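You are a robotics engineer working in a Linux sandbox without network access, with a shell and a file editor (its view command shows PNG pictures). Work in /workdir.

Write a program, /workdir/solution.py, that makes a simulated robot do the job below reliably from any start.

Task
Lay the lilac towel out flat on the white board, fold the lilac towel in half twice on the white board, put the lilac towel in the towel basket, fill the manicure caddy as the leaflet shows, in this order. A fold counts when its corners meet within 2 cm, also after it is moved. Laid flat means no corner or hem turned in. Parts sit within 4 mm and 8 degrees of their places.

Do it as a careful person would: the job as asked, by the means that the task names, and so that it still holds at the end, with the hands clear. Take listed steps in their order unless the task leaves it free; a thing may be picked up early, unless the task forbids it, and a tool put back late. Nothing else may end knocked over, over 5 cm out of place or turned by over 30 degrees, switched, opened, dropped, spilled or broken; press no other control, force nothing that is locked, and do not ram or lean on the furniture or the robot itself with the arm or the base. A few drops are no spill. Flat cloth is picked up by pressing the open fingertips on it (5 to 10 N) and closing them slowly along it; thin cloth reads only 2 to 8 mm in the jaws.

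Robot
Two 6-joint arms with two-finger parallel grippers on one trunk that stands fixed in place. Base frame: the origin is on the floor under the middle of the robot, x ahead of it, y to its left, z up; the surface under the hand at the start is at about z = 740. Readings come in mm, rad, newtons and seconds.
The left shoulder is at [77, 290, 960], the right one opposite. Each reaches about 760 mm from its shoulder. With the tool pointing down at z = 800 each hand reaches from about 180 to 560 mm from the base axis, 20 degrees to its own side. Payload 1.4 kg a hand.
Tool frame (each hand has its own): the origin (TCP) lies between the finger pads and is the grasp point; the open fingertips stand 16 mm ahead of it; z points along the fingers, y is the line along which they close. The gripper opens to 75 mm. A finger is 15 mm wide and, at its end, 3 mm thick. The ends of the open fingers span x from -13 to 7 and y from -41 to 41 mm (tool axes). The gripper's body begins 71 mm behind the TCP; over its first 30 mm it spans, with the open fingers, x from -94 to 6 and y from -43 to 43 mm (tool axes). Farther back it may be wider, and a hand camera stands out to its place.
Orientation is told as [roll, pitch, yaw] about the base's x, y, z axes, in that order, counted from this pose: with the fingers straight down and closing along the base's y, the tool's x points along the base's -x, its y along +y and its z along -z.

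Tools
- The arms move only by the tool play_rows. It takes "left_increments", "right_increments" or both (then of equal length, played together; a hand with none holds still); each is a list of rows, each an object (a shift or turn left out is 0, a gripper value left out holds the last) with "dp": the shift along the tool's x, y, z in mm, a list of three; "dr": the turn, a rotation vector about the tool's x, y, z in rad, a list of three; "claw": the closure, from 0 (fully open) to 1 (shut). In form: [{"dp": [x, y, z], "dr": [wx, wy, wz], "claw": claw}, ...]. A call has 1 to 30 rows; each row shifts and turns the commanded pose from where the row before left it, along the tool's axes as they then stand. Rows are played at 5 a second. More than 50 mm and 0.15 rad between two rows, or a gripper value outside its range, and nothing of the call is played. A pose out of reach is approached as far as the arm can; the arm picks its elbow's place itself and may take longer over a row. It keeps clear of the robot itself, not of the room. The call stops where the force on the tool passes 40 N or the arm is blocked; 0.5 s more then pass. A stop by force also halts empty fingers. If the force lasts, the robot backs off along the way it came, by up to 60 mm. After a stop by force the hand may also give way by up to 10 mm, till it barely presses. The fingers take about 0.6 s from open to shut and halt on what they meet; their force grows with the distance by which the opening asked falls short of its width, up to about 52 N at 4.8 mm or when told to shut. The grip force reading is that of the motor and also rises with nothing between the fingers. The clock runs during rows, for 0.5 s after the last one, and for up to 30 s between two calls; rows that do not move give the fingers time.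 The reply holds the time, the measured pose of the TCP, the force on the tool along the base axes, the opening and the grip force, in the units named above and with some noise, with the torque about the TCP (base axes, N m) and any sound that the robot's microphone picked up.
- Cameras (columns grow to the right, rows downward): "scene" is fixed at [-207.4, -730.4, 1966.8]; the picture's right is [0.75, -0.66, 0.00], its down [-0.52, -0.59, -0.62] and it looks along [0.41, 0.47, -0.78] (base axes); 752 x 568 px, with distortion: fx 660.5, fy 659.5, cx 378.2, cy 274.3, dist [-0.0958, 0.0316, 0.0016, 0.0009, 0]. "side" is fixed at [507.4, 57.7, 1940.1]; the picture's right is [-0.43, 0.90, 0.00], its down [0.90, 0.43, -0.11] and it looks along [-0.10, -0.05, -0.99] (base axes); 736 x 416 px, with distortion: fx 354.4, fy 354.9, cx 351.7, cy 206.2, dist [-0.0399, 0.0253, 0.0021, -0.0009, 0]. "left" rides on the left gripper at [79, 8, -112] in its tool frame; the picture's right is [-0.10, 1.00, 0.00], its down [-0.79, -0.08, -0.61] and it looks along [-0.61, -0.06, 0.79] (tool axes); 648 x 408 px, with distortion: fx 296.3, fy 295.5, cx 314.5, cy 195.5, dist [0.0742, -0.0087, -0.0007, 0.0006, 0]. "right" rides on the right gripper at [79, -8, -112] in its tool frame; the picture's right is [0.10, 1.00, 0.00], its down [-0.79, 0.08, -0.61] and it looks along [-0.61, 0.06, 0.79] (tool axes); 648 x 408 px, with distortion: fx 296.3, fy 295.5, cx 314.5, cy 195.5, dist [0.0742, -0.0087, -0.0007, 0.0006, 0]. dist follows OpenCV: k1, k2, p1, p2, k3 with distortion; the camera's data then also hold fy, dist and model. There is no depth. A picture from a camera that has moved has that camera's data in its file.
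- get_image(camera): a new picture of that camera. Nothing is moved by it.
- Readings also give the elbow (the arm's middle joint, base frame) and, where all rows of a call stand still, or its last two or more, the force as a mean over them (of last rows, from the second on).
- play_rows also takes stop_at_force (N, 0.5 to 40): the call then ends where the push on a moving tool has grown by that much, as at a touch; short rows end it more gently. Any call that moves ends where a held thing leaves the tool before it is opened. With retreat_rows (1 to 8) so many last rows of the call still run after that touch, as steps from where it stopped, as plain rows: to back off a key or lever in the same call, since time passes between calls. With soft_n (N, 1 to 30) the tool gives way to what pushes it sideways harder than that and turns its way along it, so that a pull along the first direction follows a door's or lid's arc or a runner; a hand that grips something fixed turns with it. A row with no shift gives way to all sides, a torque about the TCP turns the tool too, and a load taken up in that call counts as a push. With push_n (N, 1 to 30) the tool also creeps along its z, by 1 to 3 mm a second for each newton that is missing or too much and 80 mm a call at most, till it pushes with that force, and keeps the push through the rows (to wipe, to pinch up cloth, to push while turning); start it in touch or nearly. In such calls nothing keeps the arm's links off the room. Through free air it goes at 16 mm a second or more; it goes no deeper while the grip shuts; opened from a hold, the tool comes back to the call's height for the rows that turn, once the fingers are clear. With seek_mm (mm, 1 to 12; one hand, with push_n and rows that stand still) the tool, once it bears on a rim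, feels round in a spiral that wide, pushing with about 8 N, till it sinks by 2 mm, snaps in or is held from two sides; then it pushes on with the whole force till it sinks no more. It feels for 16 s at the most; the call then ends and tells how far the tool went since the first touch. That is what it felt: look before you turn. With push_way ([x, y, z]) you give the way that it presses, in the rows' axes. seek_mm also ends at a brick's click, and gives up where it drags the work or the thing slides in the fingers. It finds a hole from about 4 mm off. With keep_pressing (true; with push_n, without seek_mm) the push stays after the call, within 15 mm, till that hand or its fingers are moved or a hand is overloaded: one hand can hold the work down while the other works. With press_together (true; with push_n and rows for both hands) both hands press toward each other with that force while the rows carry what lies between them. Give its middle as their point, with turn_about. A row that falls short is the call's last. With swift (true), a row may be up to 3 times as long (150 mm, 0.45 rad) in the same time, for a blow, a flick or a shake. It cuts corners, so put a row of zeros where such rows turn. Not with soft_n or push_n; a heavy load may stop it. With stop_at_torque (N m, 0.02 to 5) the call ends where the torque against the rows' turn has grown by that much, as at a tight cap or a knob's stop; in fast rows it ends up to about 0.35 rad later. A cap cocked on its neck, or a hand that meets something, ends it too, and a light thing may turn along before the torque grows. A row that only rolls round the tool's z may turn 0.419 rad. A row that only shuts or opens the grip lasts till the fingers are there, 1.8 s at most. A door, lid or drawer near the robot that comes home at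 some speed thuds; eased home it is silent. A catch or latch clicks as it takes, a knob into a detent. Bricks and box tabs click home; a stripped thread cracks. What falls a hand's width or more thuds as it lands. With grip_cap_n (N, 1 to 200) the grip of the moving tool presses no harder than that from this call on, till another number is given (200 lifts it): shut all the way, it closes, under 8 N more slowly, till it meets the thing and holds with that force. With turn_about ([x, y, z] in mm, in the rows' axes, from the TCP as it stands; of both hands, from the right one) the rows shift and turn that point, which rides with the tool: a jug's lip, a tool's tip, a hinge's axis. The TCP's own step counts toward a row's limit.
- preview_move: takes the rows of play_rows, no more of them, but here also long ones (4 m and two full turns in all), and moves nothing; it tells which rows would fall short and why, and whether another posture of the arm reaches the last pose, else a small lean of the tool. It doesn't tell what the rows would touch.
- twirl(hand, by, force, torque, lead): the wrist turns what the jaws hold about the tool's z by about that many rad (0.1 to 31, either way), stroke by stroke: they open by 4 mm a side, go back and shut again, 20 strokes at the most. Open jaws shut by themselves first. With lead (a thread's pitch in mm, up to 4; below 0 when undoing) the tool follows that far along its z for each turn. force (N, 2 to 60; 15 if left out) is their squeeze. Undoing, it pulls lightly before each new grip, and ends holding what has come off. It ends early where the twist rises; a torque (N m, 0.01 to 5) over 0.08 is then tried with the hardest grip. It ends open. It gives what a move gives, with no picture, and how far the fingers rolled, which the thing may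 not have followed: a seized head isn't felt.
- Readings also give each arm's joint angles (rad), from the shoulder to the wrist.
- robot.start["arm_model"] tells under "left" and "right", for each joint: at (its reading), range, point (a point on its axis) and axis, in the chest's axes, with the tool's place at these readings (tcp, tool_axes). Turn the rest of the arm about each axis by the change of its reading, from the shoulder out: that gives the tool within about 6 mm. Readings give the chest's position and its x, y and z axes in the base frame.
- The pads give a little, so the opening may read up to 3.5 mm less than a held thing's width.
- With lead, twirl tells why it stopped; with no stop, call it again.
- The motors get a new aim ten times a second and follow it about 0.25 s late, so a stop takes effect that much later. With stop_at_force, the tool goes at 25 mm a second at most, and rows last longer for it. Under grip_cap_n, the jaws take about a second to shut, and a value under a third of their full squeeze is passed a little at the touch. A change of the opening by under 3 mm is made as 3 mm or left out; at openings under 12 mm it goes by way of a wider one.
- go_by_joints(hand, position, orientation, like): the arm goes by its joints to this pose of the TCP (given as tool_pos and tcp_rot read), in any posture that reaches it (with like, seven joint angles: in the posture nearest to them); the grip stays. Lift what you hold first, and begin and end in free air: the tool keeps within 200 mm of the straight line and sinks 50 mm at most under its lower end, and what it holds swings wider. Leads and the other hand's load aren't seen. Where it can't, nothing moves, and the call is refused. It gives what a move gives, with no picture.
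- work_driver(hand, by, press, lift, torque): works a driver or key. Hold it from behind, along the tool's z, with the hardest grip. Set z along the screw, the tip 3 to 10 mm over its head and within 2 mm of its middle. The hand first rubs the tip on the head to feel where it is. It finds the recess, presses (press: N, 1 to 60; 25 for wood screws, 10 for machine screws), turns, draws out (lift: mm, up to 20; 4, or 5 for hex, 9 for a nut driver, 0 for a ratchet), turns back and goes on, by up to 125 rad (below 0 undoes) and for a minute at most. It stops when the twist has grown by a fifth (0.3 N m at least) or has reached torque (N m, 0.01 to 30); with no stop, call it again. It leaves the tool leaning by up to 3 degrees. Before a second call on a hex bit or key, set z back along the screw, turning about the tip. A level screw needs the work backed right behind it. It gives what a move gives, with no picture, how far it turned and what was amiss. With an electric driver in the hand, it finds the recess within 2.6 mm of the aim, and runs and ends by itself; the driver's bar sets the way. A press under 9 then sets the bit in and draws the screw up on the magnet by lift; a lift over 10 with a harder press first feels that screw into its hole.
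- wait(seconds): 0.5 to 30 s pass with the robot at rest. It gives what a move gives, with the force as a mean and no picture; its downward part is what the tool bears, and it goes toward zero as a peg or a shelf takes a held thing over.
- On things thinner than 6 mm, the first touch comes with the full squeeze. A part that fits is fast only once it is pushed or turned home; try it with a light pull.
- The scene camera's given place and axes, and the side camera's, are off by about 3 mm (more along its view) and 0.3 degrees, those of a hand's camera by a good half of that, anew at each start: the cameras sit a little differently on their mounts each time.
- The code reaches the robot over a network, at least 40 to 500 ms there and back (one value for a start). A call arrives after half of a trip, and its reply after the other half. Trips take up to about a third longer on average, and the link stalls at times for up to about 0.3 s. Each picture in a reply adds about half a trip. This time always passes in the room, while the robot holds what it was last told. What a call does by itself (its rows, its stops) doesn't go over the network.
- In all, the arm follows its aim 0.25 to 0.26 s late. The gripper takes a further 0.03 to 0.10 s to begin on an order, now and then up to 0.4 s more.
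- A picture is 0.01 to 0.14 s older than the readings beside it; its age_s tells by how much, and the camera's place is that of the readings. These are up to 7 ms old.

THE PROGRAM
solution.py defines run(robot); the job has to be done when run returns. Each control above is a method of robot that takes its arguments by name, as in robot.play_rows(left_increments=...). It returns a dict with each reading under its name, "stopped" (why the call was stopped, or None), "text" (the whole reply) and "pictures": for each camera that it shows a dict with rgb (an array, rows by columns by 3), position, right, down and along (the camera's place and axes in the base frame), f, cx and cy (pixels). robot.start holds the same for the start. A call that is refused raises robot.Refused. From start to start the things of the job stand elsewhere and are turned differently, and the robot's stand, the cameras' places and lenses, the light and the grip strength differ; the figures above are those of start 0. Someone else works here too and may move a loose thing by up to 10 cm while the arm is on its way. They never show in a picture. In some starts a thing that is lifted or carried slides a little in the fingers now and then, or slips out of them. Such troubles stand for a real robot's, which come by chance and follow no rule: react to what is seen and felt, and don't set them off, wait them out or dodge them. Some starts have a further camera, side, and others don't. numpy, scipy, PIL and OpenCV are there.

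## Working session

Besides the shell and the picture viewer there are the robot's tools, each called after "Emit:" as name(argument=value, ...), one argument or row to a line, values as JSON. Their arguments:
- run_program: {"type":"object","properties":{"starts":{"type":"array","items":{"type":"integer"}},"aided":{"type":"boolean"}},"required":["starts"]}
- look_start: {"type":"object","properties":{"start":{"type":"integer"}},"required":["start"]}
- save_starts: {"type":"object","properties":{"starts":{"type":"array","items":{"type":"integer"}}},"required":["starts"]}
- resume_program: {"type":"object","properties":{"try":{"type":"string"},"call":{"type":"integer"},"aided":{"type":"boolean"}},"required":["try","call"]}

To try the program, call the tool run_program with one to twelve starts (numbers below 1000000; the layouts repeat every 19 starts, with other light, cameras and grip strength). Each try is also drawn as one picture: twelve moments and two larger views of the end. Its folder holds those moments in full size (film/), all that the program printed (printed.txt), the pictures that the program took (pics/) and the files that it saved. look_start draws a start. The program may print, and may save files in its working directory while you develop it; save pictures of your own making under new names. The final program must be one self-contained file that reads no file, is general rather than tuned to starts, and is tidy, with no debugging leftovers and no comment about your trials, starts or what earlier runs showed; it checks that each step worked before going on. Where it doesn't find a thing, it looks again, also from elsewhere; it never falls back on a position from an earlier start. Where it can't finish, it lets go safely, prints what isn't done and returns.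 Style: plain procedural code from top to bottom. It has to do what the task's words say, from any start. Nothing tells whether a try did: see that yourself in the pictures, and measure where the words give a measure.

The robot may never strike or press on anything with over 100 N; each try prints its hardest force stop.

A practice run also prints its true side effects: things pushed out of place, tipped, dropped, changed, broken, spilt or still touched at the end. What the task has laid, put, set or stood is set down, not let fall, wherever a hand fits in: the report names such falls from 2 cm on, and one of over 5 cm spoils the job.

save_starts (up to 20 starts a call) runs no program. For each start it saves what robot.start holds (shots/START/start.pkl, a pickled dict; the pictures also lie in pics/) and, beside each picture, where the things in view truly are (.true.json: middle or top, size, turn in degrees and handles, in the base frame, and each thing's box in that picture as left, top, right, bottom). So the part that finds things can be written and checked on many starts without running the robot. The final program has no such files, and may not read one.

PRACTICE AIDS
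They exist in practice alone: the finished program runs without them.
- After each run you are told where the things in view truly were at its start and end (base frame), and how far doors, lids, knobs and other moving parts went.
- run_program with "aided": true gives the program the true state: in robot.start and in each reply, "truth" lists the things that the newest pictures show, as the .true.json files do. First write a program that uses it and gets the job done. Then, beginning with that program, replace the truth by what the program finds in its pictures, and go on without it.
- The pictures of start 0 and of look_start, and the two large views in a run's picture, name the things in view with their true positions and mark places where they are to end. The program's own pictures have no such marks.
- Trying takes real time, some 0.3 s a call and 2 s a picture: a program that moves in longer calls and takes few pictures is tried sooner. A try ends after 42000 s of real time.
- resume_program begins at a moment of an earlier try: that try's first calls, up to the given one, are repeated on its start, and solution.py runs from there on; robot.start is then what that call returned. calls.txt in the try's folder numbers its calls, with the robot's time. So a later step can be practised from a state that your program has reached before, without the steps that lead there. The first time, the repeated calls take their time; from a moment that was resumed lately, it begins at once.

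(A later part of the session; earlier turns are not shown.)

```bash
cd /workdir; cat src/60_pinch.py src/64_fold.py src/90_run.py
```

```text
# ---------------------------------------------------------------- holding the towel

HEM_INSET, HEM_DEPTH, CORNER_DEPTH = 20.0, 36.0, 45.0


def square_to(way, toward):
    """The unit vector at right angles to way that points more to the side of toward."""
    across = unit([-way[1], way[0]])
    return across if across @ toward >= 0 else -across


def plan_pinch(st, hand, edge, inward, depth, corner=None, thick=3.0, margin=7.0, facing=(0, 0)):
    """How to pinch the towel at its edge, or None: the outer finger beyond the edge, the inner one depth within it.

    The flap that stands up between the fingers lies down again by itself when it is let go.
    """
    width = depth + margin
    side, pitch = [grid.ravel() for grid in np.meshgrid([-1, 1], np.arange(-4, 18) * 0.05)]
    yaw = bearing(inward) + side * np.pi / 2
    cost, pose = least_costly(st, hand, at_height(edge + inward * (depth - margin) / 2, BOARD_Z), tool_axes(yaw, pitch),
                              np.abs(pitch - 0.15) + 0.3 * (heading(yaw) @ facing < 0), in_the_way(st, hand), width, 0.07)
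    if pose is None:
        return None
    return SimpleNamespace(edge=edge, inward=inward, depth=depth, margin=margin, width=width, thick=thick, corner=corner, cost=cost,
                           axes=rot_of(np.cross(at_height(inward, 0), UP) * thick / width) @ pose[1])


def pinch_pose(grip, up, shut=0.0):
    """The pose at the pinch's beginning (shut 0) or end (1); the inner finger stays while the outer one sweeps in."""
    along = (grip.depth - grip.margin) / 2 + shut * (grip.width / 2 - 3)
    return tip_pose(at_height(grip.edge + along * grip.inward, BOARD_Z + grip.thick * (1 + shut) / 2 + up), grip.axes)


def aim_pinch(st, hand, grip):
    """Correct a pinch by a picture from above it; False if the towel is not there any more."""
    towel = towel_map(st, look_at_board(st, hand), BOARD_Z + max(grip.thick, 3.0))
    if grip.corner is not None and read_map(towel, ndimage.binary_erosion(towel.seen, iterations=12), grip.corner) > 0.9:
        corner = corner_near(towel, grip.corner, 25)
        if corner is None:
            return False
        grip.edge, grip.corner = grip.edge + corner - grip.corner, corner
    along = np.arange(-22.0, 50.0)
    strip = grip.edge + along[:, None, None] * grip.inward + np.arange(-7, 8, 2)[:, None] * square_to(grip.inward, grip.inward)
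    if read_map(towel, towel.seen, strip[:50]).min() < 0.9:
        return True
    cloth = read_map(towel, towel.mask, strip).max(1) > 0.5
    if not cloth.any():
        return False
    if not cloth[0]:
        grip.edge = grip.edge + along[cloth.argmax()] * grip.inward
    return True


def holds(st, hand):
    return 0.8 < st.reply[hand + "_grip_width"] < 26


def side_by_side(st, spots, things):
    """Poses for these (fingertips, axes) by hand; two hands lean outward as far as keeps them clear of each other."""
    if len(spots) == 1:
        return {hand: leaning(st, hand, *spot, things) for hand, spot in spots.items()}
    hinge = unit(np.cross(UP, spots["left"][0] - spots["right"][0]))
    for lean in np.arange(0, 0.7, 0.15):
        poses = {hand: leaning(st, hand, tip, rot_of(SIDE[hand] * lean * hinge) @ axes, things) for hand, (tip, axes) in spots.items()}
        if arms_apart(st, poses) > 15:
            break
    return poses


def carry(st, ways, speed, things=None):
    """Take the hands through their lists of (fingertips, axes); False if the towel has left one of them."""
    things = round_the_board(st) if things is None else things
    poses = [side_by_side(st, dict(zip(ways, spots)), things) for spots in zip(*ways.values())]
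    arrived = go(st, {hand: [pose[hand] for pose in poses] for hand in ways}, speed)
    st.grips = {hand: grip for hand, grip in st.grips.items() if holds(st, hand)}
    return arrived and all(hand in st.grips for hand in ways)


def pinch(st, grips, force=7.0, high=14.0):
    """Pinch the towel and raise it a little; False unless each of these hands has got it."""
    things = in_the_way(st, next(iter(grips)))
    park(st, [hand for hand in HANDS if hand not in grips and hand not in st.grips])
    above = side_by_side(st, {hand: (at_height(grip.edge + grip.inward * grip.depth / 2, BOARD_Z + high + 60), grip.axes)
                              for hand, grip in grips.items()}, things)
    if not swing_to(st, above, things, {hand: grip.width for hand, grip in grips.items()}):
        return False
    for hand, grip in grips.items():
        if not aim_pinch(st, hand, grip) and norm(grip.edge - st.missed) > 15:
            st.missed = grip.edge
            return False
    if not go(st, {hand: [pinch_pose(grip, high)] for hand, grip in grips.items()}, 18):
        return False
    settle(st, {hand: pinch_pose(grip, high) for hand, grip in grips.items()}, 2.5, 1)
    pushes = {hand: [pressing(hand, joints_to_read(st, hand, *pinch_pose(grip, 1, shut)), -force * UP) for shut in (0, 1)]
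              for hand, grip in grips.items()}
    if not (go(st, {hand: [pinch_pose(grip, 3)] for hand, grip in grips.items()}, 8)
            and shift_aims(st, {hand: push[0] for hand, push in pushes.items()})):
        return False
    play(st, {hand: np.linspace(*push, 9)[1:] for hand, push in pushes.items()},
         {hand: np.linspace(grip.width, 0, 9)[1:] for hand, grip in grips.items()})
    for hand, grip in grips.items():
        grip.tip = tip_now(st, hand)
    st.grips.update(grips)
    return carry(st, {hand: [(grip.tip + 30 * UP, grip.axes)] for hand, grip in grips.items()}, 12)


def let_go(st, hands, width=40.0, way=((0, 30), (0, 80)), things=None):
    """Open the fingers and leave by a way of (outward, up) steps."""
    things = round_the_board(st) if things is None else things
    set_jaws(st, {hand: width for hand in hands}, 3)
    poses = {}
    for hand in hands:
        tip, axes, grip = tip_now(st, hand), pose_now(st, hand)[1], st.grips.pop(hand, None)
        outward = 0.0 if grip is None else -unit(axes @ grip.axes.T @ at_height(grip.inward, 0) * [1, 1, 0])
        poses[hand] = [leaning(st, hand, tip + out * outward + up * UP, axes, things, width) for out, up in way]
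    go(st, poses, 14)


def lay_back(st):
    """Lay the towel back to where it was pinched and let go of it."""
    if st.grips:
        carry(st, {hand: [((tip_now(st, hand) + grip.tip) / 2 + 30 * UP, grip.axes), (grip.tip + 10 * UP, grip.axes)]
                   for hand, grip in st.grips.items()}, 16)
    low = [hand for hand in HANDS if hand in st.grips or tip_now(st, hand)[2] < 800]
    if low:
        let_go(st, low)


# ---------------------------------------------------------------- folding the towel and putting it away

# Flat, halved and quartered: the sides along the board's x and y, and the height of the outline.
SHAPES = (((TOWEL_SHORT - 3, TOWEL_LONG - 2), CLOTH_Z), ((140.0, TOWEL_LONG), 753.0), ((143.0, 186.0), 762.0))
BASKET_SIZE = np.array([280.0, 240.0])
BASKET_RIM = 784.0

# In the second fold the inner ply runs ahead of the outer one; the first fold leaves it short by as much.
PLY_LEAD = {"left": -12.0, "right": 2.0}


def arc(begin, end, axes, shares):
    """Spots on the arch over which a hem is carried from begin to end."""
    rise = 0.4 * norm((end - begin)[:2]) * np.interp(shares, (0, 0.25, 0.5, 0.8, 0.97, 1), (0, 0.68, 1, 0.55, 0.12, 0))
    return [(begin + share * (end - begin) + up * UP, axes) for share, up in zip(shares, rise)]


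def fold_over(st, targets, offsets, pulls, height, z):
    """Carry the pinched hems over to where they meet the target corners, as the hands' cameras find those.

    offsets lead from each target to the fingertips' last place; pulls first draw the whole towel along.
    """
    grips = dict(st.grips)
    begins = {hand: grip.tip + at_height(pulls[hand], 0) for hand, grip in grips.items()}
    targets = {hand: targets[hand] + pulls[hand] - 8 * grip.inward for hand, grip in grips.items()}

    def arcs(*shares):
        return {hand: arc(begins[hand], at_height(targets[hand] + offsets[hand], BOARD_Z + height), grip.axes, shares)
                for hand, grip in grips.items()}

    if not carry(st, {hand: [(begins[hand] + at_height(15 * grip.inward, 50), grip.axes)] + arcs(0.3, 0.5)[hand]
                      for hand, grip in grips.items()}, 14):
        return False
    for within, shares in ((45, (0.8, 0.95)), (14, (1.0,))):
        for hand in grips:
            found = corner_near(towel_map(st, look_at_board(st, hand), z), targets[hand], within)
            targets[hand] = targets[hand] if found is None else found
        if not carry(st, arcs(*shares), 12):
            return False
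    settle(st, {hand: leaning(st, hand, *way[0], round_the_board(st)) for hand, way in arcs(1.0).items()}, 2.5, 1)
    return True


def fold_forward(st, corners):
    """Both hands lay the near hem on the far one, where they reach it well."""
    grips, hems = {}, {}
    for hand in HANDS:
        near, far = corners[0, hand], corners[1, hand]
        hems[hand] = unit(corners[0, OTHER[hand]] - near)
        grips[hand] = plan_pinch(st, hand, near + HEM_INSET * hems[hand], square_to(hems[hand], far - near), HEM_DEPTH, near)
    if None in grips.values():
        return False
    if not pinch(st, grips):
        lay_back(st)
        return True
    board = pose_of(st, "board")
    far_hem = max(500.0 - board[0], -24.0) + 8
    pull = min(far_hem - np.mean([local_to(board, corners[1, hand])[0] for hand in HANDS]), 0) * heading(board[2])
    offsets = {}
    for hand, grip in grips.items():
        hem = unit(corners[1, OTHER[hand]] - corners[1, hand])
        offsets[hand] = ((grip.tip[:2] - grip.corner) @ hems[hand] - PLY_LEAD[hand]) * hem - HEM_DEPTH * square_to(hem, grip.inward)
    if fold_over(st, {hand: corners[1, hand] for hand in HANDS}, offsets, {hand: pull for hand in HANDS}, 16, CLOTH_Z):
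        let_go(st, HANDS)
    else:
        lay_back(st)
    return True


def fold_across(st, corners):
    """The left hand lays the left end on the right one."""
    hem = unit(corners[1, "right"] - corners[1, "left"])
    end = unit(corners[0, "left"] - corners[1, "left"])
    grip = plan_pinch(st, "left", corners[1, "left"] + 55 * end, hem, 55.0, corners[1, "left"], 6.0, 9.0)
    if grip is None:
        return False
    if not pinch(st, {"left": grip}, 9.0, 25.0):
        lay_back(st)
        return True
    back = square_to(hem, end)
    offset = (grip.tip[:2] - grip.corner) @ back * back - 43 * hem
    room = BOARD_SIZE[1] / 2 - 5 - local_to(pose_of(st, "board"), grip.edge)[1]
    pull = -np.clip(norm(corners[1, "right"] + offset - arm_base("left")[:2]) - 530, 0, room + 40) * hem
    if fold_over(st, {"left": corners[1, "right"]}, {"left": offset}, {"left": pull}, 30, SHAPES[1][1]):
        let_go(st, ["left"], 45.0, ((0, 20), (45, 40), (60, 80)))
    else:
        lay_back(st)
    return True


def basket_in(st, view):
    """The basket's pose, or None: its wicker walls are rough and dark from foot to rim."""
    board, walls = pose_of(st, "board"), 1.0
    light = np.log(view.soft.sum(-1))
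    for z in (BOARD_Z + 6, BASKET_RIM - 20, BASKET_RIM - 6):
        grid = level_grid(board[:2] - (330, 720), board[:2] + (300, -60), 2.0, z)
        pixels = project(view, grid)
        level = sample(light, pixels)
        rough = cv2.GaussianBlur(np.abs(level - cv2.medianBlur(level, 5)), (0, 0), 1.5)
        dark = np.log(0.5 * st.white.sum()) - cv2.GaussianBlur(level, (0, 0), 1.0)
        walls = np.minimum(walls, in_sight(view, pixels) * np.clip(np.minimum(rough / 0.012, 1 + dark / 0.2), 0, 1))
    fit, pose = best_rectangle(walls, grid, BASKET_SIZE, ((-15, -3, 1), (6, 22, -0.5), (-42, -26, -0.5)), np.radians(np.arange(-90, 90, 3)))
    st.flaws = fit
    return pose if fit > 0.33 else None


def basket_points(pose):
    return placed(pose, level_grid((-160, -140), (161, 141), 40, BASKET_RIM).reshape(-1, 3))


def find_basket(st):
    """The basket's pose and the view that shows it; it is looked for to the right of the board."""
    park(st, ["left"])
    views = []
    for ahead, aside in ((-40, -390), (-40, -390), (60, -480), (-120, -480)):
        views.append(look_over(st, "right", basket_points([*placed(pose_of(st, "board"), [ahead, aside, 0])[:2], 0.0]), views))
        pose = basket_in(st, views[-1])
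        if pose is not None:
            return pose, views[-1]
    raise GiveUp("the towel basket is not to be seen")


def put_away(st, corners):
    """The right hand takes the folded towel by its open end, so that its corners stay together, and lays it in the basket."""
    basket = find_basket(st)[0]
    end = corners[0, "right"] - corners[1, "right"]
    inward = square_to(end, corners[1, "left"] - corners[1, "right"])
    grip = plan_pinch(st, "right", corners[1, "right"] + 0.42 * end, inward, 50.0, None, 12.0, 12.0)
    if grip is None:
        return False
    size = SHAPES[2][0][1]
    length, inward = size - grip.depth + 10, at_height(inward, 0)
    if not pinch(st, {"right": grip}, 10.0, 45.0) or not carry(st, {"right": [(grip.tip + ahead * inward + up * UP, grip.axes)
                                                                              for ahead, up in ((0.3 * length, 0.7 * length), (0.7 * length, length + 80))]}, 16):
        lay_back(st)
        return True
    things, way = round_the_board(st)[:-1], at_height(heading(basket[2]), 0)
    axes = turned_to(grip, way)
    last = at_height(basket, BOARD_Z + 24) + way * (grip.depth - size / 2 - 5)
    spots = [(last + ahead * way + up * UP, axes) for ahead, up in ((length - 15, length + 70), (length - 15, length - 5),
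                                                                  (0.6 * length, 0.7 * length), (0.2 * length, 0.3 * length), (0, 0))]
    if carry(st, {"right": spots[:1]}, 22, things) and carry(st, {"right": spots[1:]}, 12, things):
        let_go(st, ["right"], 45.0, things=things)
    else:
        lay_back(st)
    return True


def in_basket(st):
    """Whether the towel lies within the basket, still in its folded shape."""
    basket, view = find_basket(st)
    edge = outline(towel_map(st, view, SHAPES[2][1]))[0]
    if len(edge) < 80:
        return False
    size = np.sort(cv2.minAreaRect(edge.astype(np.float32))[1])
    st.flaws = size, np.abs(local_to(basket, edge)).max(0)
    return (np.abs(local_to(basket, edge)) < BASKET_SIZE / 2 - 4).all() and (np.abs(size - SHAPES[2][0]) < 22).all()


def shape_of(st, towel, reached):
    """The towel's stage and corners, or None. Where its area fits a stage but its outline does not, look again, closer."""
    views = [towel.view]
    for hand in ("left", None):
        for stage in range(reached, -1, -1):
            corners = as_rectangle(st, views[-1], *SHAPES[stage])
            if corners is not None:
                return stage, corners
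        if hand and (reached > 0 or towel.area > 0.95 * TOWEL_LONG * TOWEL_SHORT):
            edge = outline(towel)[0][::8]
            points = at_height(edge + 45 * unit(edge - edge.mean(0)), CLOTH_Z)
            hand = "left" if edge[:, 1].mean() > -40 else "right"
            park(st, [OTHER[hand]])
            views.append(look_over(st, hand, points, [], 360.0))
    return None


def tend_towel(st):
    """Look at the towel and take the step that its shape calls for, till it lies folded in the basket."""
    steps, reached = (fold_forward, fold_across, put_away), 0
    for _ in range(30):
        towel = see_towel(st)
        note_white(st, [towel.view])
        stage, corners = shape_of(st, towel, reached) or (None, None)
        if corners is not None and steps[stage](st, corners):
            if stage == 2 and in_basket(st):
                return
            reached, st.rounds, st.widest, st.hints = min(stage + 1, 2), 0, 0.0, []
        else:
            reached = 0
            open_up(st, towel)
    raise GiveUp("the towel does not get flat and folded")


# ---------------------------------------------------------------- the job

def start_state(robot):
    start = robot.start
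    st = SimpleNamespace(robot=robot, reply=start, camera={}, aim={}, seen_at={}, adrift={hand: False for hand in HANDS})
    st.bottles, st.in_hand, st.white = leaflet_order(), None, np.array([220.0, 205.0, 185.0])
    st.grips, st.hints, st.missed, st.random = {}, [], np.zeros(2), np.random.default_rng(0)
    st.rounds, st.stale, st.widest = 0, 0, 0.0
    st.belief = np.zeros(52)
    st.doubt = np.diag(np.r_[ARM_SIGMA, ARM_SIGMA, [100.0, 100.0, 1.0] * 2] ** 2)
    for hand in HANDS:
        place, axes = read_pose(start, hand)
        view = raw_view(hand, start["pictures"][hand] if hand in start.get("pictures", {})
                        else robot.get_image(camera=hand)["pictures"][hand])
        view.place, view.axes = axes.T @ (view.place - place), axes.T @ view.axes
        st.camera[hand] = view
        st.aim[hand] = st.seen_at[hand] = joints_for(hand, place, axes)
    return st


def let_go_safely(st):
    """Put down whatever the hands hold and take them out of the way."""
    try:
        set_down(st)
        if st.in_hand is not None:
            bottle, plan = st.in_hand
            plan.put = plan.take
            stand_bottle(st, bottle, plan, bottle.foot)
        park(st, HANDS)
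    except (GiveUp, st.robot.Refused) as trouble:
        print("The hands could not be cleared:", trouble)


def run(robot):
    st = start_state(robot)
    undone = ["flatten, fold and put away the towel", "fill the manicure caddy"]
    try:
        locate_board(st, [make_view(st, name, picture) for name, picture in robot.start["pictures"].items()])
        for step in (tend_towel, fill_caddy):
            step(st)
            park(st, HANDS)
            undone.pop(0)
        print("The towel lies folded in its basket and the caddy is filled.")
    except (GiveUp, robot.Refused) as trouble:
        print(f"Stopped: {trouble}. Not done: {'; '.join(undone)}.")
        let_go_safely(st)
```

```bash
cd /workdir; cat src/30_cam.py src/50_outline.py
```

```text
# ---------------------------------------------------------------- cameras and self-calibration
#
# One Kalman filter holds, for each arm, joint offsets (6), sag of shoulder and elbow (2), a shift of
# its foot (3), the camera's seat (6) and the play that the joints have at present (6), and then
# x, y and yaw of the board and of the caddy.

ARM_SIGMA = np.r_[np.radians([0.7, 1.5, 1.5, 2.5, 1.5, 1.2, 0.5, 0.5]), 7.0, 3.0, 3.0,
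                  [1.2] * 3, [0.003] * 3, np.radians([0.15, 0.15, 0.2, 0.3, 0.3, 0.3])]
SLOT = {"left": slice(0, 23), "right": slice(23, 46), "board": slice(46, 49), "caddy": slice(49, 52)}
FINGER_PARTS = (np.array([[8, -1, 17], [-8, -1, 17], [8, 3, 17], [8, 8, -15], [-32, -1, -12], [8, -1, -15]], float),
                np.array([[8, 8, -15], [-32, -1, -12], [8, -1, -15], [7, 27, -52], [7, 28, -70], [-50, -1, -36],
                          [-50, -1, -70], [-50, 28, -70]], float))
PALM = np.array([[x, y, z] for x in (-20, 8) for y in (-45, 45) for z in (-59, -100)], float)


def true_joints(st, hand, q, belief=None):
    x = (st.belief if belief is None else belief)[SLOT[hand]]
    forearm = np.sin(q[1] + q[2] - FOREARM_BEND)
    sag = np.array([0, x[6] * (np.sin(q[1]) + forearm - 1.5), x[7] * (forearm - 0.9), 0, 0, 0])
    return q + x[:6] + sag + x[17:] * np.exp(-norm(q - st.seen_at[hand]) / 0.8)


def true_pose(st, hand, q, belief=None):
    place, axes = chain(hand, true_joints(st, hand, q, belief))[:2]
    return place + (st.belief if belief is None else belief)[SLOT[hand]][8:11], axes


def joints_to_read(st, hand, place, axes):
    """The joint readings at which the tool truly has this pose."""
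    q = joints_for(hand, place - st.belief[SLOT[hand]][8:11], axes)
    middle = q.reshape(-1, 6).mean(0)
    return q - (true_joints(st, hand, middle) - middle)


def seat_camera(st, view, belief=None):
    """The view with its camera where the calibration puts it."""
    x = (st.belief if belief is None else belief)[SLOT[view.name]]
    place, axes = true_pose(st, view.name, view.q, belief)
    own = st.camera[view.name]
    return SimpleNamespace(**{**vars(view), "place": place + axes @ (own.place + x[11:14]), "tool": place,
                              "tool_axes": axes, "axes": axes @ rot_of(x[14:17]) @ own.axes})


def raw_view(name, picture):
    u, _, vt = np.linalg.svd(np.array([picture["right"], picture["down"], picture["along"]], float).T)
    lens = np.array([[picture["f"], 0, picture["cx"]], [0, picture.get("fy", picture["f"]), picture["cy"]], [0, 0, 1.0]])
    return SimpleNamespace(name=name, rgb=np.asarray(picture["rgb"]), place=np.array(picture["position"], float),
                           axes=u @ vt, lens=lens, dist=np.array(picture.get("dist", np.zeros(5)), float))


def finger_mask(st, hand, width):
    """The part of a hand's picture that its own gripper leaves free."""
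    own = st.camera[hand]
    free = np.ones(own.rgb.shape[:2], np.uint8)
    for part in [PALM] + [(part + [0, width / 2, 0]) * [1, side, 1] for part in FINGER_PARTS for side in (-1, 1)]:
        cv2.fillConvexPoly(free, cv2.convexHull(np.int32(project(own, part))), 0)
    return cv2.erode(free, np.ones((7, 7), np.uint8))


def hide_arm(st, view, hand):
    """Leave out of a view what this arm covers."""
    place, axes = pose_now(st, hand)
    joints = chain(hand, joints_now(st, hand))[2]
    centres, radii = balls(place, axes, st.reply[hand + "_grip_width"])
    centres = np.concatenate([centres] + [np.linspace(joints[i], joints[i + 1], 9) for i in (1, 2, 3)])
    radii = np.r_[radii + 10, np.full(27, 60.0)]
    depths = (centres - view.place) @ view.axes[:, 2]
    for pixel, depth, radius in zip(project(view, centres), depths, radii):
        if depth > radius:
            cv2.circle(view.free, (int(pixel[0]), int(pixel[1])), int(1.15 * view.lens[0, 0] * radius / depth), 0, -1)


def past_shelf(eye, points):
    """Whether the lines of sight from eye down through these points miss the robot's own shelf."""
    way = points - eye
    level = eye + way * ((SHELF_TOP - eye[..., 2]) / np.minimum(way[..., 2], -1e-6))[..., None]
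    return (eye[..., 2] < SHELF_TOP) | (np.abs(level[..., :2]) > SHELF_SIZE / 2 + 3).any(-1)


def make_view(st, name, picture):
    view = raw_view(name, picture)
    view.soft = cv2.GaussianBlur(view.rgb.astype(np.float32), (0, 0), 0.7) + 3.0
    view.free = np.ones(view.rgb.shape[:2], np.uint8)
    if name in HANDS:
        axes = view.axes @ st.camera[name].axes.T
        view.q = joints_for(name, view.place - axes @ st.camera[name].place, axes)
        view.free = finger_mask(st, name, st.reply[name + "_grip_width"])
        view = seat_camera(st, view)
    pixels = np.stack(np.meshgrid(*[np.arange(0, size + 7, 8) for size in view.free.shape[::-1]]), -1)
    clear = past_shelf(view.place, view.place + rays(view, pixels)).astype(np.uint8)
    view.free &= cv2.erode(np.kron(clear, np.ones((8, 8), np.uint8)), np.ones((9, 9), np.uint8))[:len(view.free), :view.free.shape[1]]
    for hand in HANDS:
        if hand != name:
            hide_arm(st, view, hand)
    return view


def look(st, name):
    return make_view(st, name, st.robot.get_image(camera=name)["pictures"][name])


def project(view, points):
    local = (np.asarray(points, float) - view.place) @ view.axes
    depth = np.maximum(local[..., 2], 1.0)
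    x, y = local[..., 0] / depth, local[..., 1] / depth
    k1, k2, p1, p2, k3 = view.dist
    r2 = np.minimum(x * x + y * y, 2.2)
    gain = 1 + r2 * (k1 + r2 * (k2 + r2 * k3))
    u = view.lens[0, 0] * (x * gain + 2 * p1 * x * y + p2 * (r2 + 2 * x * x)) + view.lens[0, 2]
    v = view.lens[1, 1] * (y * gain + p1 * (r2 + 2 * y * y) + 2 * p2 * x * y) + view.lens[1, 2]
    return np.clip(np.stack([u, v], -1), -5000, 5000)


def rays(view, pixels):
    pixels = np.asarray(pixels, float)
    flat = cv2.undistortPointsIter(pixels.reshape(-1, 1, 2), view.lens, view.dist, None, None, (3, 20, 1e-7))
    return (at_height(flat.reshape(-1, 2), 1.0) @ view.axes.T).reshape(pixels.shape[:-1] + (3,))


def on_level(view, pixels, z):
    way = rays(view, pixels)
    return view.place + way * ((z - view.place[2]) / way[..., 2])[..., None]


def sample(image, pixels):
    """The image's values at these pixels; zero outside the picture."""
    flat = pixels.reshape(-1, 2).astype(np.float32)
    rows = -(-len(flat) // 1024)
    grid = np.resize(flat, (rows, 1024, 2))
    values = cv2.remap(image.astype(np.float32), grid[..., 0], grid[..., 1], cv2.INTER_LINEAR)
    return values.reshape((-1,) + image.shape[2:])[:len(flat)].reshape(pixels.shape[:-1] + image.shape[2:])


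def in_sight(view, pixels):
    return sample(view.free, pixels) > 0.99


def level_grid(low, high, step, z):
    """Points on a level; the first index runs along x, the second along y."""
    x, y = np.meshgrid(np.arange(low[0], high[0], step), np.arange(low[1], high[1], step), indexing="ij")
    return np.stack([x, y, np.full_like(x, z)], -1)


def placed(pose, points):
    """Points of a thing that stands at pose (x, y, yaw), in the base frame."""
    return np.asarray(points, float) @ turn(2, pose[2]).T + [pose[0], pose[1], 0.0]


def local_to(pose, points):
    return (np.asarray(points, float)[..., :2] - pose[:2]) @ turn(2, pose[2])[:2, :2]


def pose_of(st, thing):
    return st.belief[SLOT[thing]].copy()


def set_pose(st, thing, pose, spread):
    """Take a thing's pose as newly found, to within spread."""
    slot = SLOT[thing]
    st.belief[slot] = pose
    st.doubt[slot, :] = st.doubt[:, slot] = 0
    st.doubt[slot, slot] = np.diag(np.array([spread, spread, spread / 200]) ** 2)


def loosen(st, thing, spread):
    st.doubt[SLOT[thing], SLOT[thing]] += np.diag(np.array([spread, spread, spread / 200]) ** 2)


def register(st, view, thing, find_edges, reaches, least):
    """Fit the calibration and the thing's pose to its edges in a hand's picture.

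    find_edges(view, pose, reach) gives points of the thing, the pixels where its edges were found within
    reach of them, and the edges' normals. Returns the view as corrected, or None if they do not fit.
    """
    hand = view.name
    play = np.arange(SLOT[hand].stop - 6, SLOT[hand].stop)
    kept = np.ones(len(st.belief))
    kept[play] = 0.8 * np.exp(-norm(view.q - st.seen_at[hand]) / 0.8)
    prior, doubt = st.belief * kept, st.doubt * np.outer(kept, kept)
    doubt[play, play] += ARM_SIGMA[17:] ** 2 * (1 - kept[play] ** 2)
    seen_before, st.seen_at[hand] = st.seen_at[hand], view.q
    used = np.r_[SLOT[hand], SLOT[thing]]
    steps = np.r_[ARM_SIGMA, 1.0, 1.0, 0.005] * 0.01
    belief, trust = prior.copy(), np.linalg.inv(doubt)

    def pixels(guess, points):
        return project(seat_camera(st, view, guess), placed(guess[SLOT[thing]], points))

    for reach in reaches:
        points, found, normals = find_edges(seat_camera(st, view, belief), belief[SLOT[thing]], reach)
        if len(points) < least:
            st.seen_at[hand] = seen_before
            return None
        now = pixels(belief, points)
        slope = np.zeros((len(points), len(belief)))
        for index, step in zip(used, steps):
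            slope[:, index] = ((pixels(belief + step * (np.arange(len(belief)) == index), points) - now) * normals).sum(1) / step
        miss = ((found - now) * normals).sum(1)
        change = np.zeros(len(belief))
        for scale in (reach, reach / 2, reach / 4, reach / 6):
            left = miss - slope @ change
            weight = 1 / (1 + (left / max(scale, 0.6)) ** 2) ** 2 * min(1.0, 25 / len(points)) / 0.5 ** 2
            gained = trust + slope.T @ (slope * weight[:, None])
            change = np.linalg.solve(gained, slope.T @ (weight * miss) + trust @ (prior - belief))
        belief += change
    fits = np.abs(miss - slope @ change) < 1.2
    if fits.sum() < least or fits.mean() < 0.6 or (belief - prior) @ trust @ (belief - prior) > 45:
        st.seen_at[hand] = seen_before
        return None
    st.belief, st.doubt = belief, np.linalg.inv(gained)
    return seat_camera(st, view)


def edge_profiles(view, points, along, outward, reach):
    """Lines of pixels across a modelled edge, running outward: middles, normals, offsets and pixels."""
    middle = project(view, points)
    way = unit(project(view, points + along) - middle)
    normals = np.stack([-way[:, 1], way[:, 0]], -1)
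    normals *= np.sign(((project(view, points + outward) - middle) * normals).sum(1))[:, None]
    offsets = np.arange(-reach - 3, reach + 3.1, 0.5)
    return middle, normals, offsets, middle[:, None] + offsets[None, :, None] * normals[:, None]


def step_offset(profiles, offsets, best, span):
    """Where each profile makes its step, within the window of span samples that starts at best."""
    window = np.take_along_axis(profiles, best[:, None] + np.arange(span + 1), 1)
    share = np.clip((window - window[:, :1]) / (window[:, -1:] - window[:, :1] + 1e-9), 0, 1)
    return offsets[best + span] - 0.5 * (share.sum(1) - 0.5)


# ---------------------------------------------------------------- the white board

def warmth(colours):
    """Low on the board and the towel, high on wood."""
    return np.log((colours[..., 0] + 1e-3) / (colours[..., 2] + 1e-3))


def rectangle(size):
    return np.array([[1, 1], [-1, 1], [-1, -1], [1, -1]]) * np.asarray(size) / 2


def board_edges(view, pose, reach):
    corners = at_height(rectangle(BOARD_SIZE), BOARD_Z)
    points = np.concatenate([np.linspace(a, b, 70)[1:-1] for a, b in zip(corners, np.roll(corners, -1, 0))])
    along = np.repeat(unit(np.roll(corners, -1, 0) - corners), 68, 0) @ turn(2, pose[2]).T
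    middle, normals, offsets, lines = edge_profiles(view, placed(pose, points), along, np.cross(along, UP), reach)
    colours, free = sample(view.soft, lines), in_sight(view, lines)
    warm, blue, span = warmth(colours), colours[..., 2], 12
    rise = warm[:, span:] - warm[:, :-span]
    rise *= free[:, span:] & free[:, :-span] & (blue[:, :-span] > np.maximum(85, 1.15 * blue[:, span:]))
    rise *= (warm[:, :-span] < 0.5) & (colours[:, :-span, 1] > 0.97 * blue[:, :-span]) & (colours[:, span:, 0] > 60)
    best, good = rise.argmax(1), rise.max(1) > 0.25
    offset = step_offset(blue, offsets, best, span)
    return points[good], (middle + offset[:, None] * normals)[good], normals[good]


def best_rectangle(score, grid, size, bands, yaws):
    """The pose of a rectangle that best fits a map. bands: (from, to, weight), by distance outside its outline."""
    step = grid[1, 0, 0] - grid[0, 0, 0]
    half = int((norm(size) / 2 + 30) / step)
    offsets = level_grid([-half * step] * 2, [(half + 0.5) * step] * 2, step, 0.0)
    best = (-np.inf, None)
    for yaw in yaws:
        outside = (np.abs(local_to(np.array([0, 0, yaw]), offsets)) - np.asarray(size) / 2).max(-1)
        kernel = np.zeros(outside.shape, np.float32)
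        for low, high, weight in bands:
            band = (outside >= low) & (outside < high)
            kernel[band] = weight / band.sum()
        fit = cv2.filter2D(score.astype(np.float32), -1, kernel, borderType=cv2.BORDER_CONSTANT)
        cell = np.unravel_index(fit.argmax(), fit.shape)
        best = max(best, (fit[cell], np.r_[grid[cell][:2], yaw]), key=lambda item: item[0])
    return best


def find_board(st, views):
    """Search these views for the board; True if it is there."""
    grid = level_grid((100, -520), (900, 520), 5.0, BOARD_Z)
    votes, count = np.zeros(grid.shape[:2]), np.zeros(grid.shape[:2])
    for view in views:
        pixels = project(view, grid)
        colours, free = sample(view.soft, pixels), in_sight(view, pixels)
        warm, light = warmth(colours), colours[..., 0] > 0.45 * np.percentile(view.soft[..., 0], 97)
        vote = free * light * np.clip((0.47 - warm) / 0.08, -1, 1)
        votes, count = votes + vote, count + np.abs(vote)
    fit, pose = best_rectangle(votes / np.maximum(count, 1), grid, BOARD_SIZE, ((-35, -5, 1), (5, 30, -1)),
                               np.radians(np.arange(-90, 90, 3)))
    if fit > 0.7:
        set_pose(st, "board", pose, 10.0)
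    return fit > 0.7


def look_at_board(st, hand):
    """A picture by this hand, its camera's pose corrected by the board's edges where they show."""
    view = look(st, hand)
    fitted = register(st, view, "board", board_edges, (28, 12, 5, 3), 40)
    st.board_seen = fitted is not None
    return fitted or view


# ---------------------------------------------------------------- seeing the towel

TOWEL_LONG, TOWEL_SHORT = 366.0, 274.0
CLOTH_Z = 748.0
CELL = 2.0


def lilac(colours):
    """About zero on white, grey and wood, high on the towel."""
    return np.log((colours[..., 0] + 1) * (colours[..., 2] + 1) / (colours[..., 1] + 1) ** 2)


def towel_map(st, view, z=CLOTH_Z):
    """The towel as this view shows it on a level about the board: its mask, what is in sight, and its shading."""
    middle = pose_of(st, "board")[:2]
    grid = level_grid(middle - (320, 600), middle + (320, 380), CELL, z)
    pixels = project(view, grid)
    colours = sample(view.soft, pixels)
    seen = in_sight(view, pixels) & (unit(view.place - grid)[..., 2] > 0.35)
    score = cv2.GaussianBlur(lilac(colours), (0, 0), 0.7)
    cool = seen & (warmth(colours) < 0.45)
    near = cool & (np.abs(grid[..., 0] - middle[0]) < 220) & (grid[..., 1] < middle[1] + 230)
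    mask = np.zeros(seen.shape, bool)
    if (score[near] > 0.2).sum() > 200:
        cloth = np.median(score[near & (score > 0.16)])
        labels, count = ndimage.label(ndimage.binary_opening(cool & (score > cloth - 0.17)))
        sizes = ndimage.sum(near, labels, np.arange(1, count + 1))
        mask = ndimage.binary_fill_holes(np.isin(labels, 1 + np.flatnonzero(sizes > 0.2 * sizes.max(initial=0))))
    return SimpleNamespace(grid=grid[..., :2], mask=mask, seen=seen, shade=np.log(colours.sum(-1) + 1), view=view,
                           area=mask.sum() * CELL ** 2)


def read_map(towel, layer, points):
    return sample(layer, ((np.asarray(points)[..., :2] - towel.grid[0, 0]) / CELL)[..., ::-1])


def outline(towel):
    """Points 2 mm apart round the towel, counterclockwise, and which of them are true edge, not the end of sight."""
    fine = cv2.resize(cv2.GaussianBlur(towel.mask.astype(np.float32), (0, 0), 0.6), None, fx=2, fy=2) > 0.4
    contours = cv2.findContours(fine.astype(np.uint8), cv2.RETR_EXTERNAL, cv2.CHAIN_APPROX_NONE)[0]
    if not contours:
        return np.zeros((0, 2)), np.zeros(0, bool)
    points = towel.grid[0, 0] + (max(contours, key=len)[:, 0, ::-1] - 0.5) * CELL / 2
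    points = ndimage.gaussian_filter1d(points, 1.5, axis=0, mode="wrap")
    if cv2.contourArea(points.astype(np.float32), True) < 0:
        points = points[::-1]
    run = np.r_[0, np.cumsum(norm(np.diff(points, axis=0)))]
    points = np.stack([np.interp(np.arange(0, run[-1], 2.0), run, column) for column in points.T], -1)
    return points, read_map(towel, ndimage.binary_erosion(towel.seen, iterations=2), points) > 0.9


def fit_line(points):
    middle = points.mean(0)
    way = np.linalg.svd(points - middle, full_matrices=False)[2][0]
    return middle, way * np.sign(way @ (points[-1] - points[0]))


def cross(a, b):
    return a[..., 0] * b[..., 1] - a[..., 1] * b[..., 0]


def towel_corners(towel):
    """The outline's corners: place, the ways and straight lengths of the two sides, and how like a hem's corner each is."""
    points, real = outline(towel)
    if len(points) < 80:
        return []
    ahead, behind = np.roll(points, -13, 0) - points, np.roll(points, 13, 0) - points
    angle = (bearing(behind) - bearing(ahead)) % (2 * np.pi)
    corners = []
    for index in np.flatnonzero((angle == ndimage.minimum_filter1d(angle, 19, mode="wrap")) & (angle < 2.35) & real):
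        lines, lengths = [], []
        for sense in (1, -1):
            chosen = (index + sense * np.arange(4, min(200, len(points) // 2))) % len(points)
            side, count = points[chosen], 12
            while count < len(side) and real[chosen[count]]:
                middle, way = fit_line(side[:count + 1])
                if np.abs(cross(side[:count + 1] - middle, way)).max() > 2.2 + 0.022 * count:
                    break
                count += 3
            lines.append((fit_line(side[:min(count, 28)]), fit_line(side[:count])[1]))
            lengths.append(2.0 * count + 6 if real[chosen[:9]].all() else 0.0)
        ((a, a_way), a_far), ((b, b_way), b_far) = lines
        place = a + a_way * cross(b - a, b_way) / (cross(a_way, b_way) + 1e-9)
        blunt = norm(points - place).min()
        if blunt > 14:
            place = points[index]
        opening = (bearing(b_way) - bearing(a_way)) % (2 * np.pi)
        inside = place + np.arange(7, 46, 2.0)[:, None, None] * a_way + np.arange(7, 46, 2.0)[None, :, None] * b_way
        rough = np.percentile(norm(np.stack(np.gradient(read_map(towel, towel.shade, inside), 2.0), -1)), 95)
        flaws = ((opening - np.pi / 2) / 0.2) ** 2 + (max(blunt - 3, 0) / 4) ** 2 + (max(rough - 0.004, 0) / 0.008) ** 2
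        flaws += sum((max(75 - length, 0) / 35) ** 2 for length in lengths)
        corners.append(SimpleNamespace(place=place, sides=np.array([a_far, b_far]), lengths=np.array(lengths), opening=opening,
                                       inward=unit(a_way + b_way), like=1 / (1 + flaws)))
    return corners


def corner_near(towel, place, within):
    """The place of the outline's corner that is nearest to this one, or None."""
    places = [corner.place for corner in towel_corners(towel) if corner.opening > 1.0 and norm(corner.place - place) < within]
    return min(places, key=lambda found: norm(found - place), default=None)


def see_towel(st):
    """A map of the whole towel, from further places if the first picture does not show all of it."""
    views, best, points = [], (0.0, None), board_points(st)
    for hand in ("right", "left", "right", "left"):
        park(st, [OTHER[hand]])
        loosen(st, "board", 1.0)
        view = look_over(st, hand, points, views)
        if not st.board_seen:
            locate_board(st, [view])
            park(st, [OTHER[hand]])
            view = look_over(st, hand, board_points(st))
        views.append(view)
        towel = towel_map(st, view)
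        if towel.area < 12000:
            points = board_points(st) - [0, 300 * (hand == "left"), 0]
            continue
        edge, real = outline(towel)
        best = max(best, (real.mean(), towel), key=lambda item: item[0])
        if best[0] > 0.98:
            break
        points = at_height(edge.mean(0) + (edge[::8] - edge.mean(0)) * 1.3, CLOTH_Z)
    if best[1] is None:
        raise GiveUp("the towel is not to be seen")
    return best[1]


def as_rectangle(st, view, size, z):
    """The towel's corners by (far, hand), if it lies squarely on the board as a smooth rectangle of this size."""
    towel, board = towel_map(st, view, z), pose_of(st, "board")
    edge = outline(towel)[0]
    if len(edge) < 80:
        return None
    local = local_to(board, edge)
    tips = [(local @ way).argmax() for way in rectangle((2, 2))]
    sides = [edge[np.arange(a, b + len(edge) * (b < a)) % len(edge)] for a, b in zip(tips, np.roll(tips, -1))]
    if min(map(len, sides)) < 40:
        return None
    places = []
    for before, after in zip(sides[-1:] + sides[:-1], sides):
        (a, a_way), (b, b_way) = fit_line(before[-40:-6]), fit_line(after[6:40])
        places.append(a + a_way * cross(b - a, b_way) / (cross(a_way, b_way) + 1e-9))
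    places = np.array(places)
    spans = local_to(board, places) - local_to(board, np.roll(places, -1, 0))
    flaws = {"area": abs(towel.area / np.prod(size) - 1) * size[0] / 13,
             "size": np.abs(norm(spans) - np.tile(size, 2)).max() / 21,
             "skew": abs(norm(places[0] - places[2]) - norm(places[1] - places[3])) / 42,
             "blunt": norm(places - edge[tips]).max() / 16,
             "bent": max(np.abs(cross(side - a, unit(b - a))).max() for side, a, b in zip(sides, places, np.roll(places, -1, 0))) / 18,
             "turned": np.abs(spans[1::2, 0]).max() / size[1] / 0.2,
             "off": (np.abs(local) / (BOARD_SIZE / 2)).max()}
    st.flaws = flaws
    return dict(zip(((1, "left"), (0, "left"), (0, "right"), (1, "right")), places)) if max(flaws.values()) < 1 else None
```

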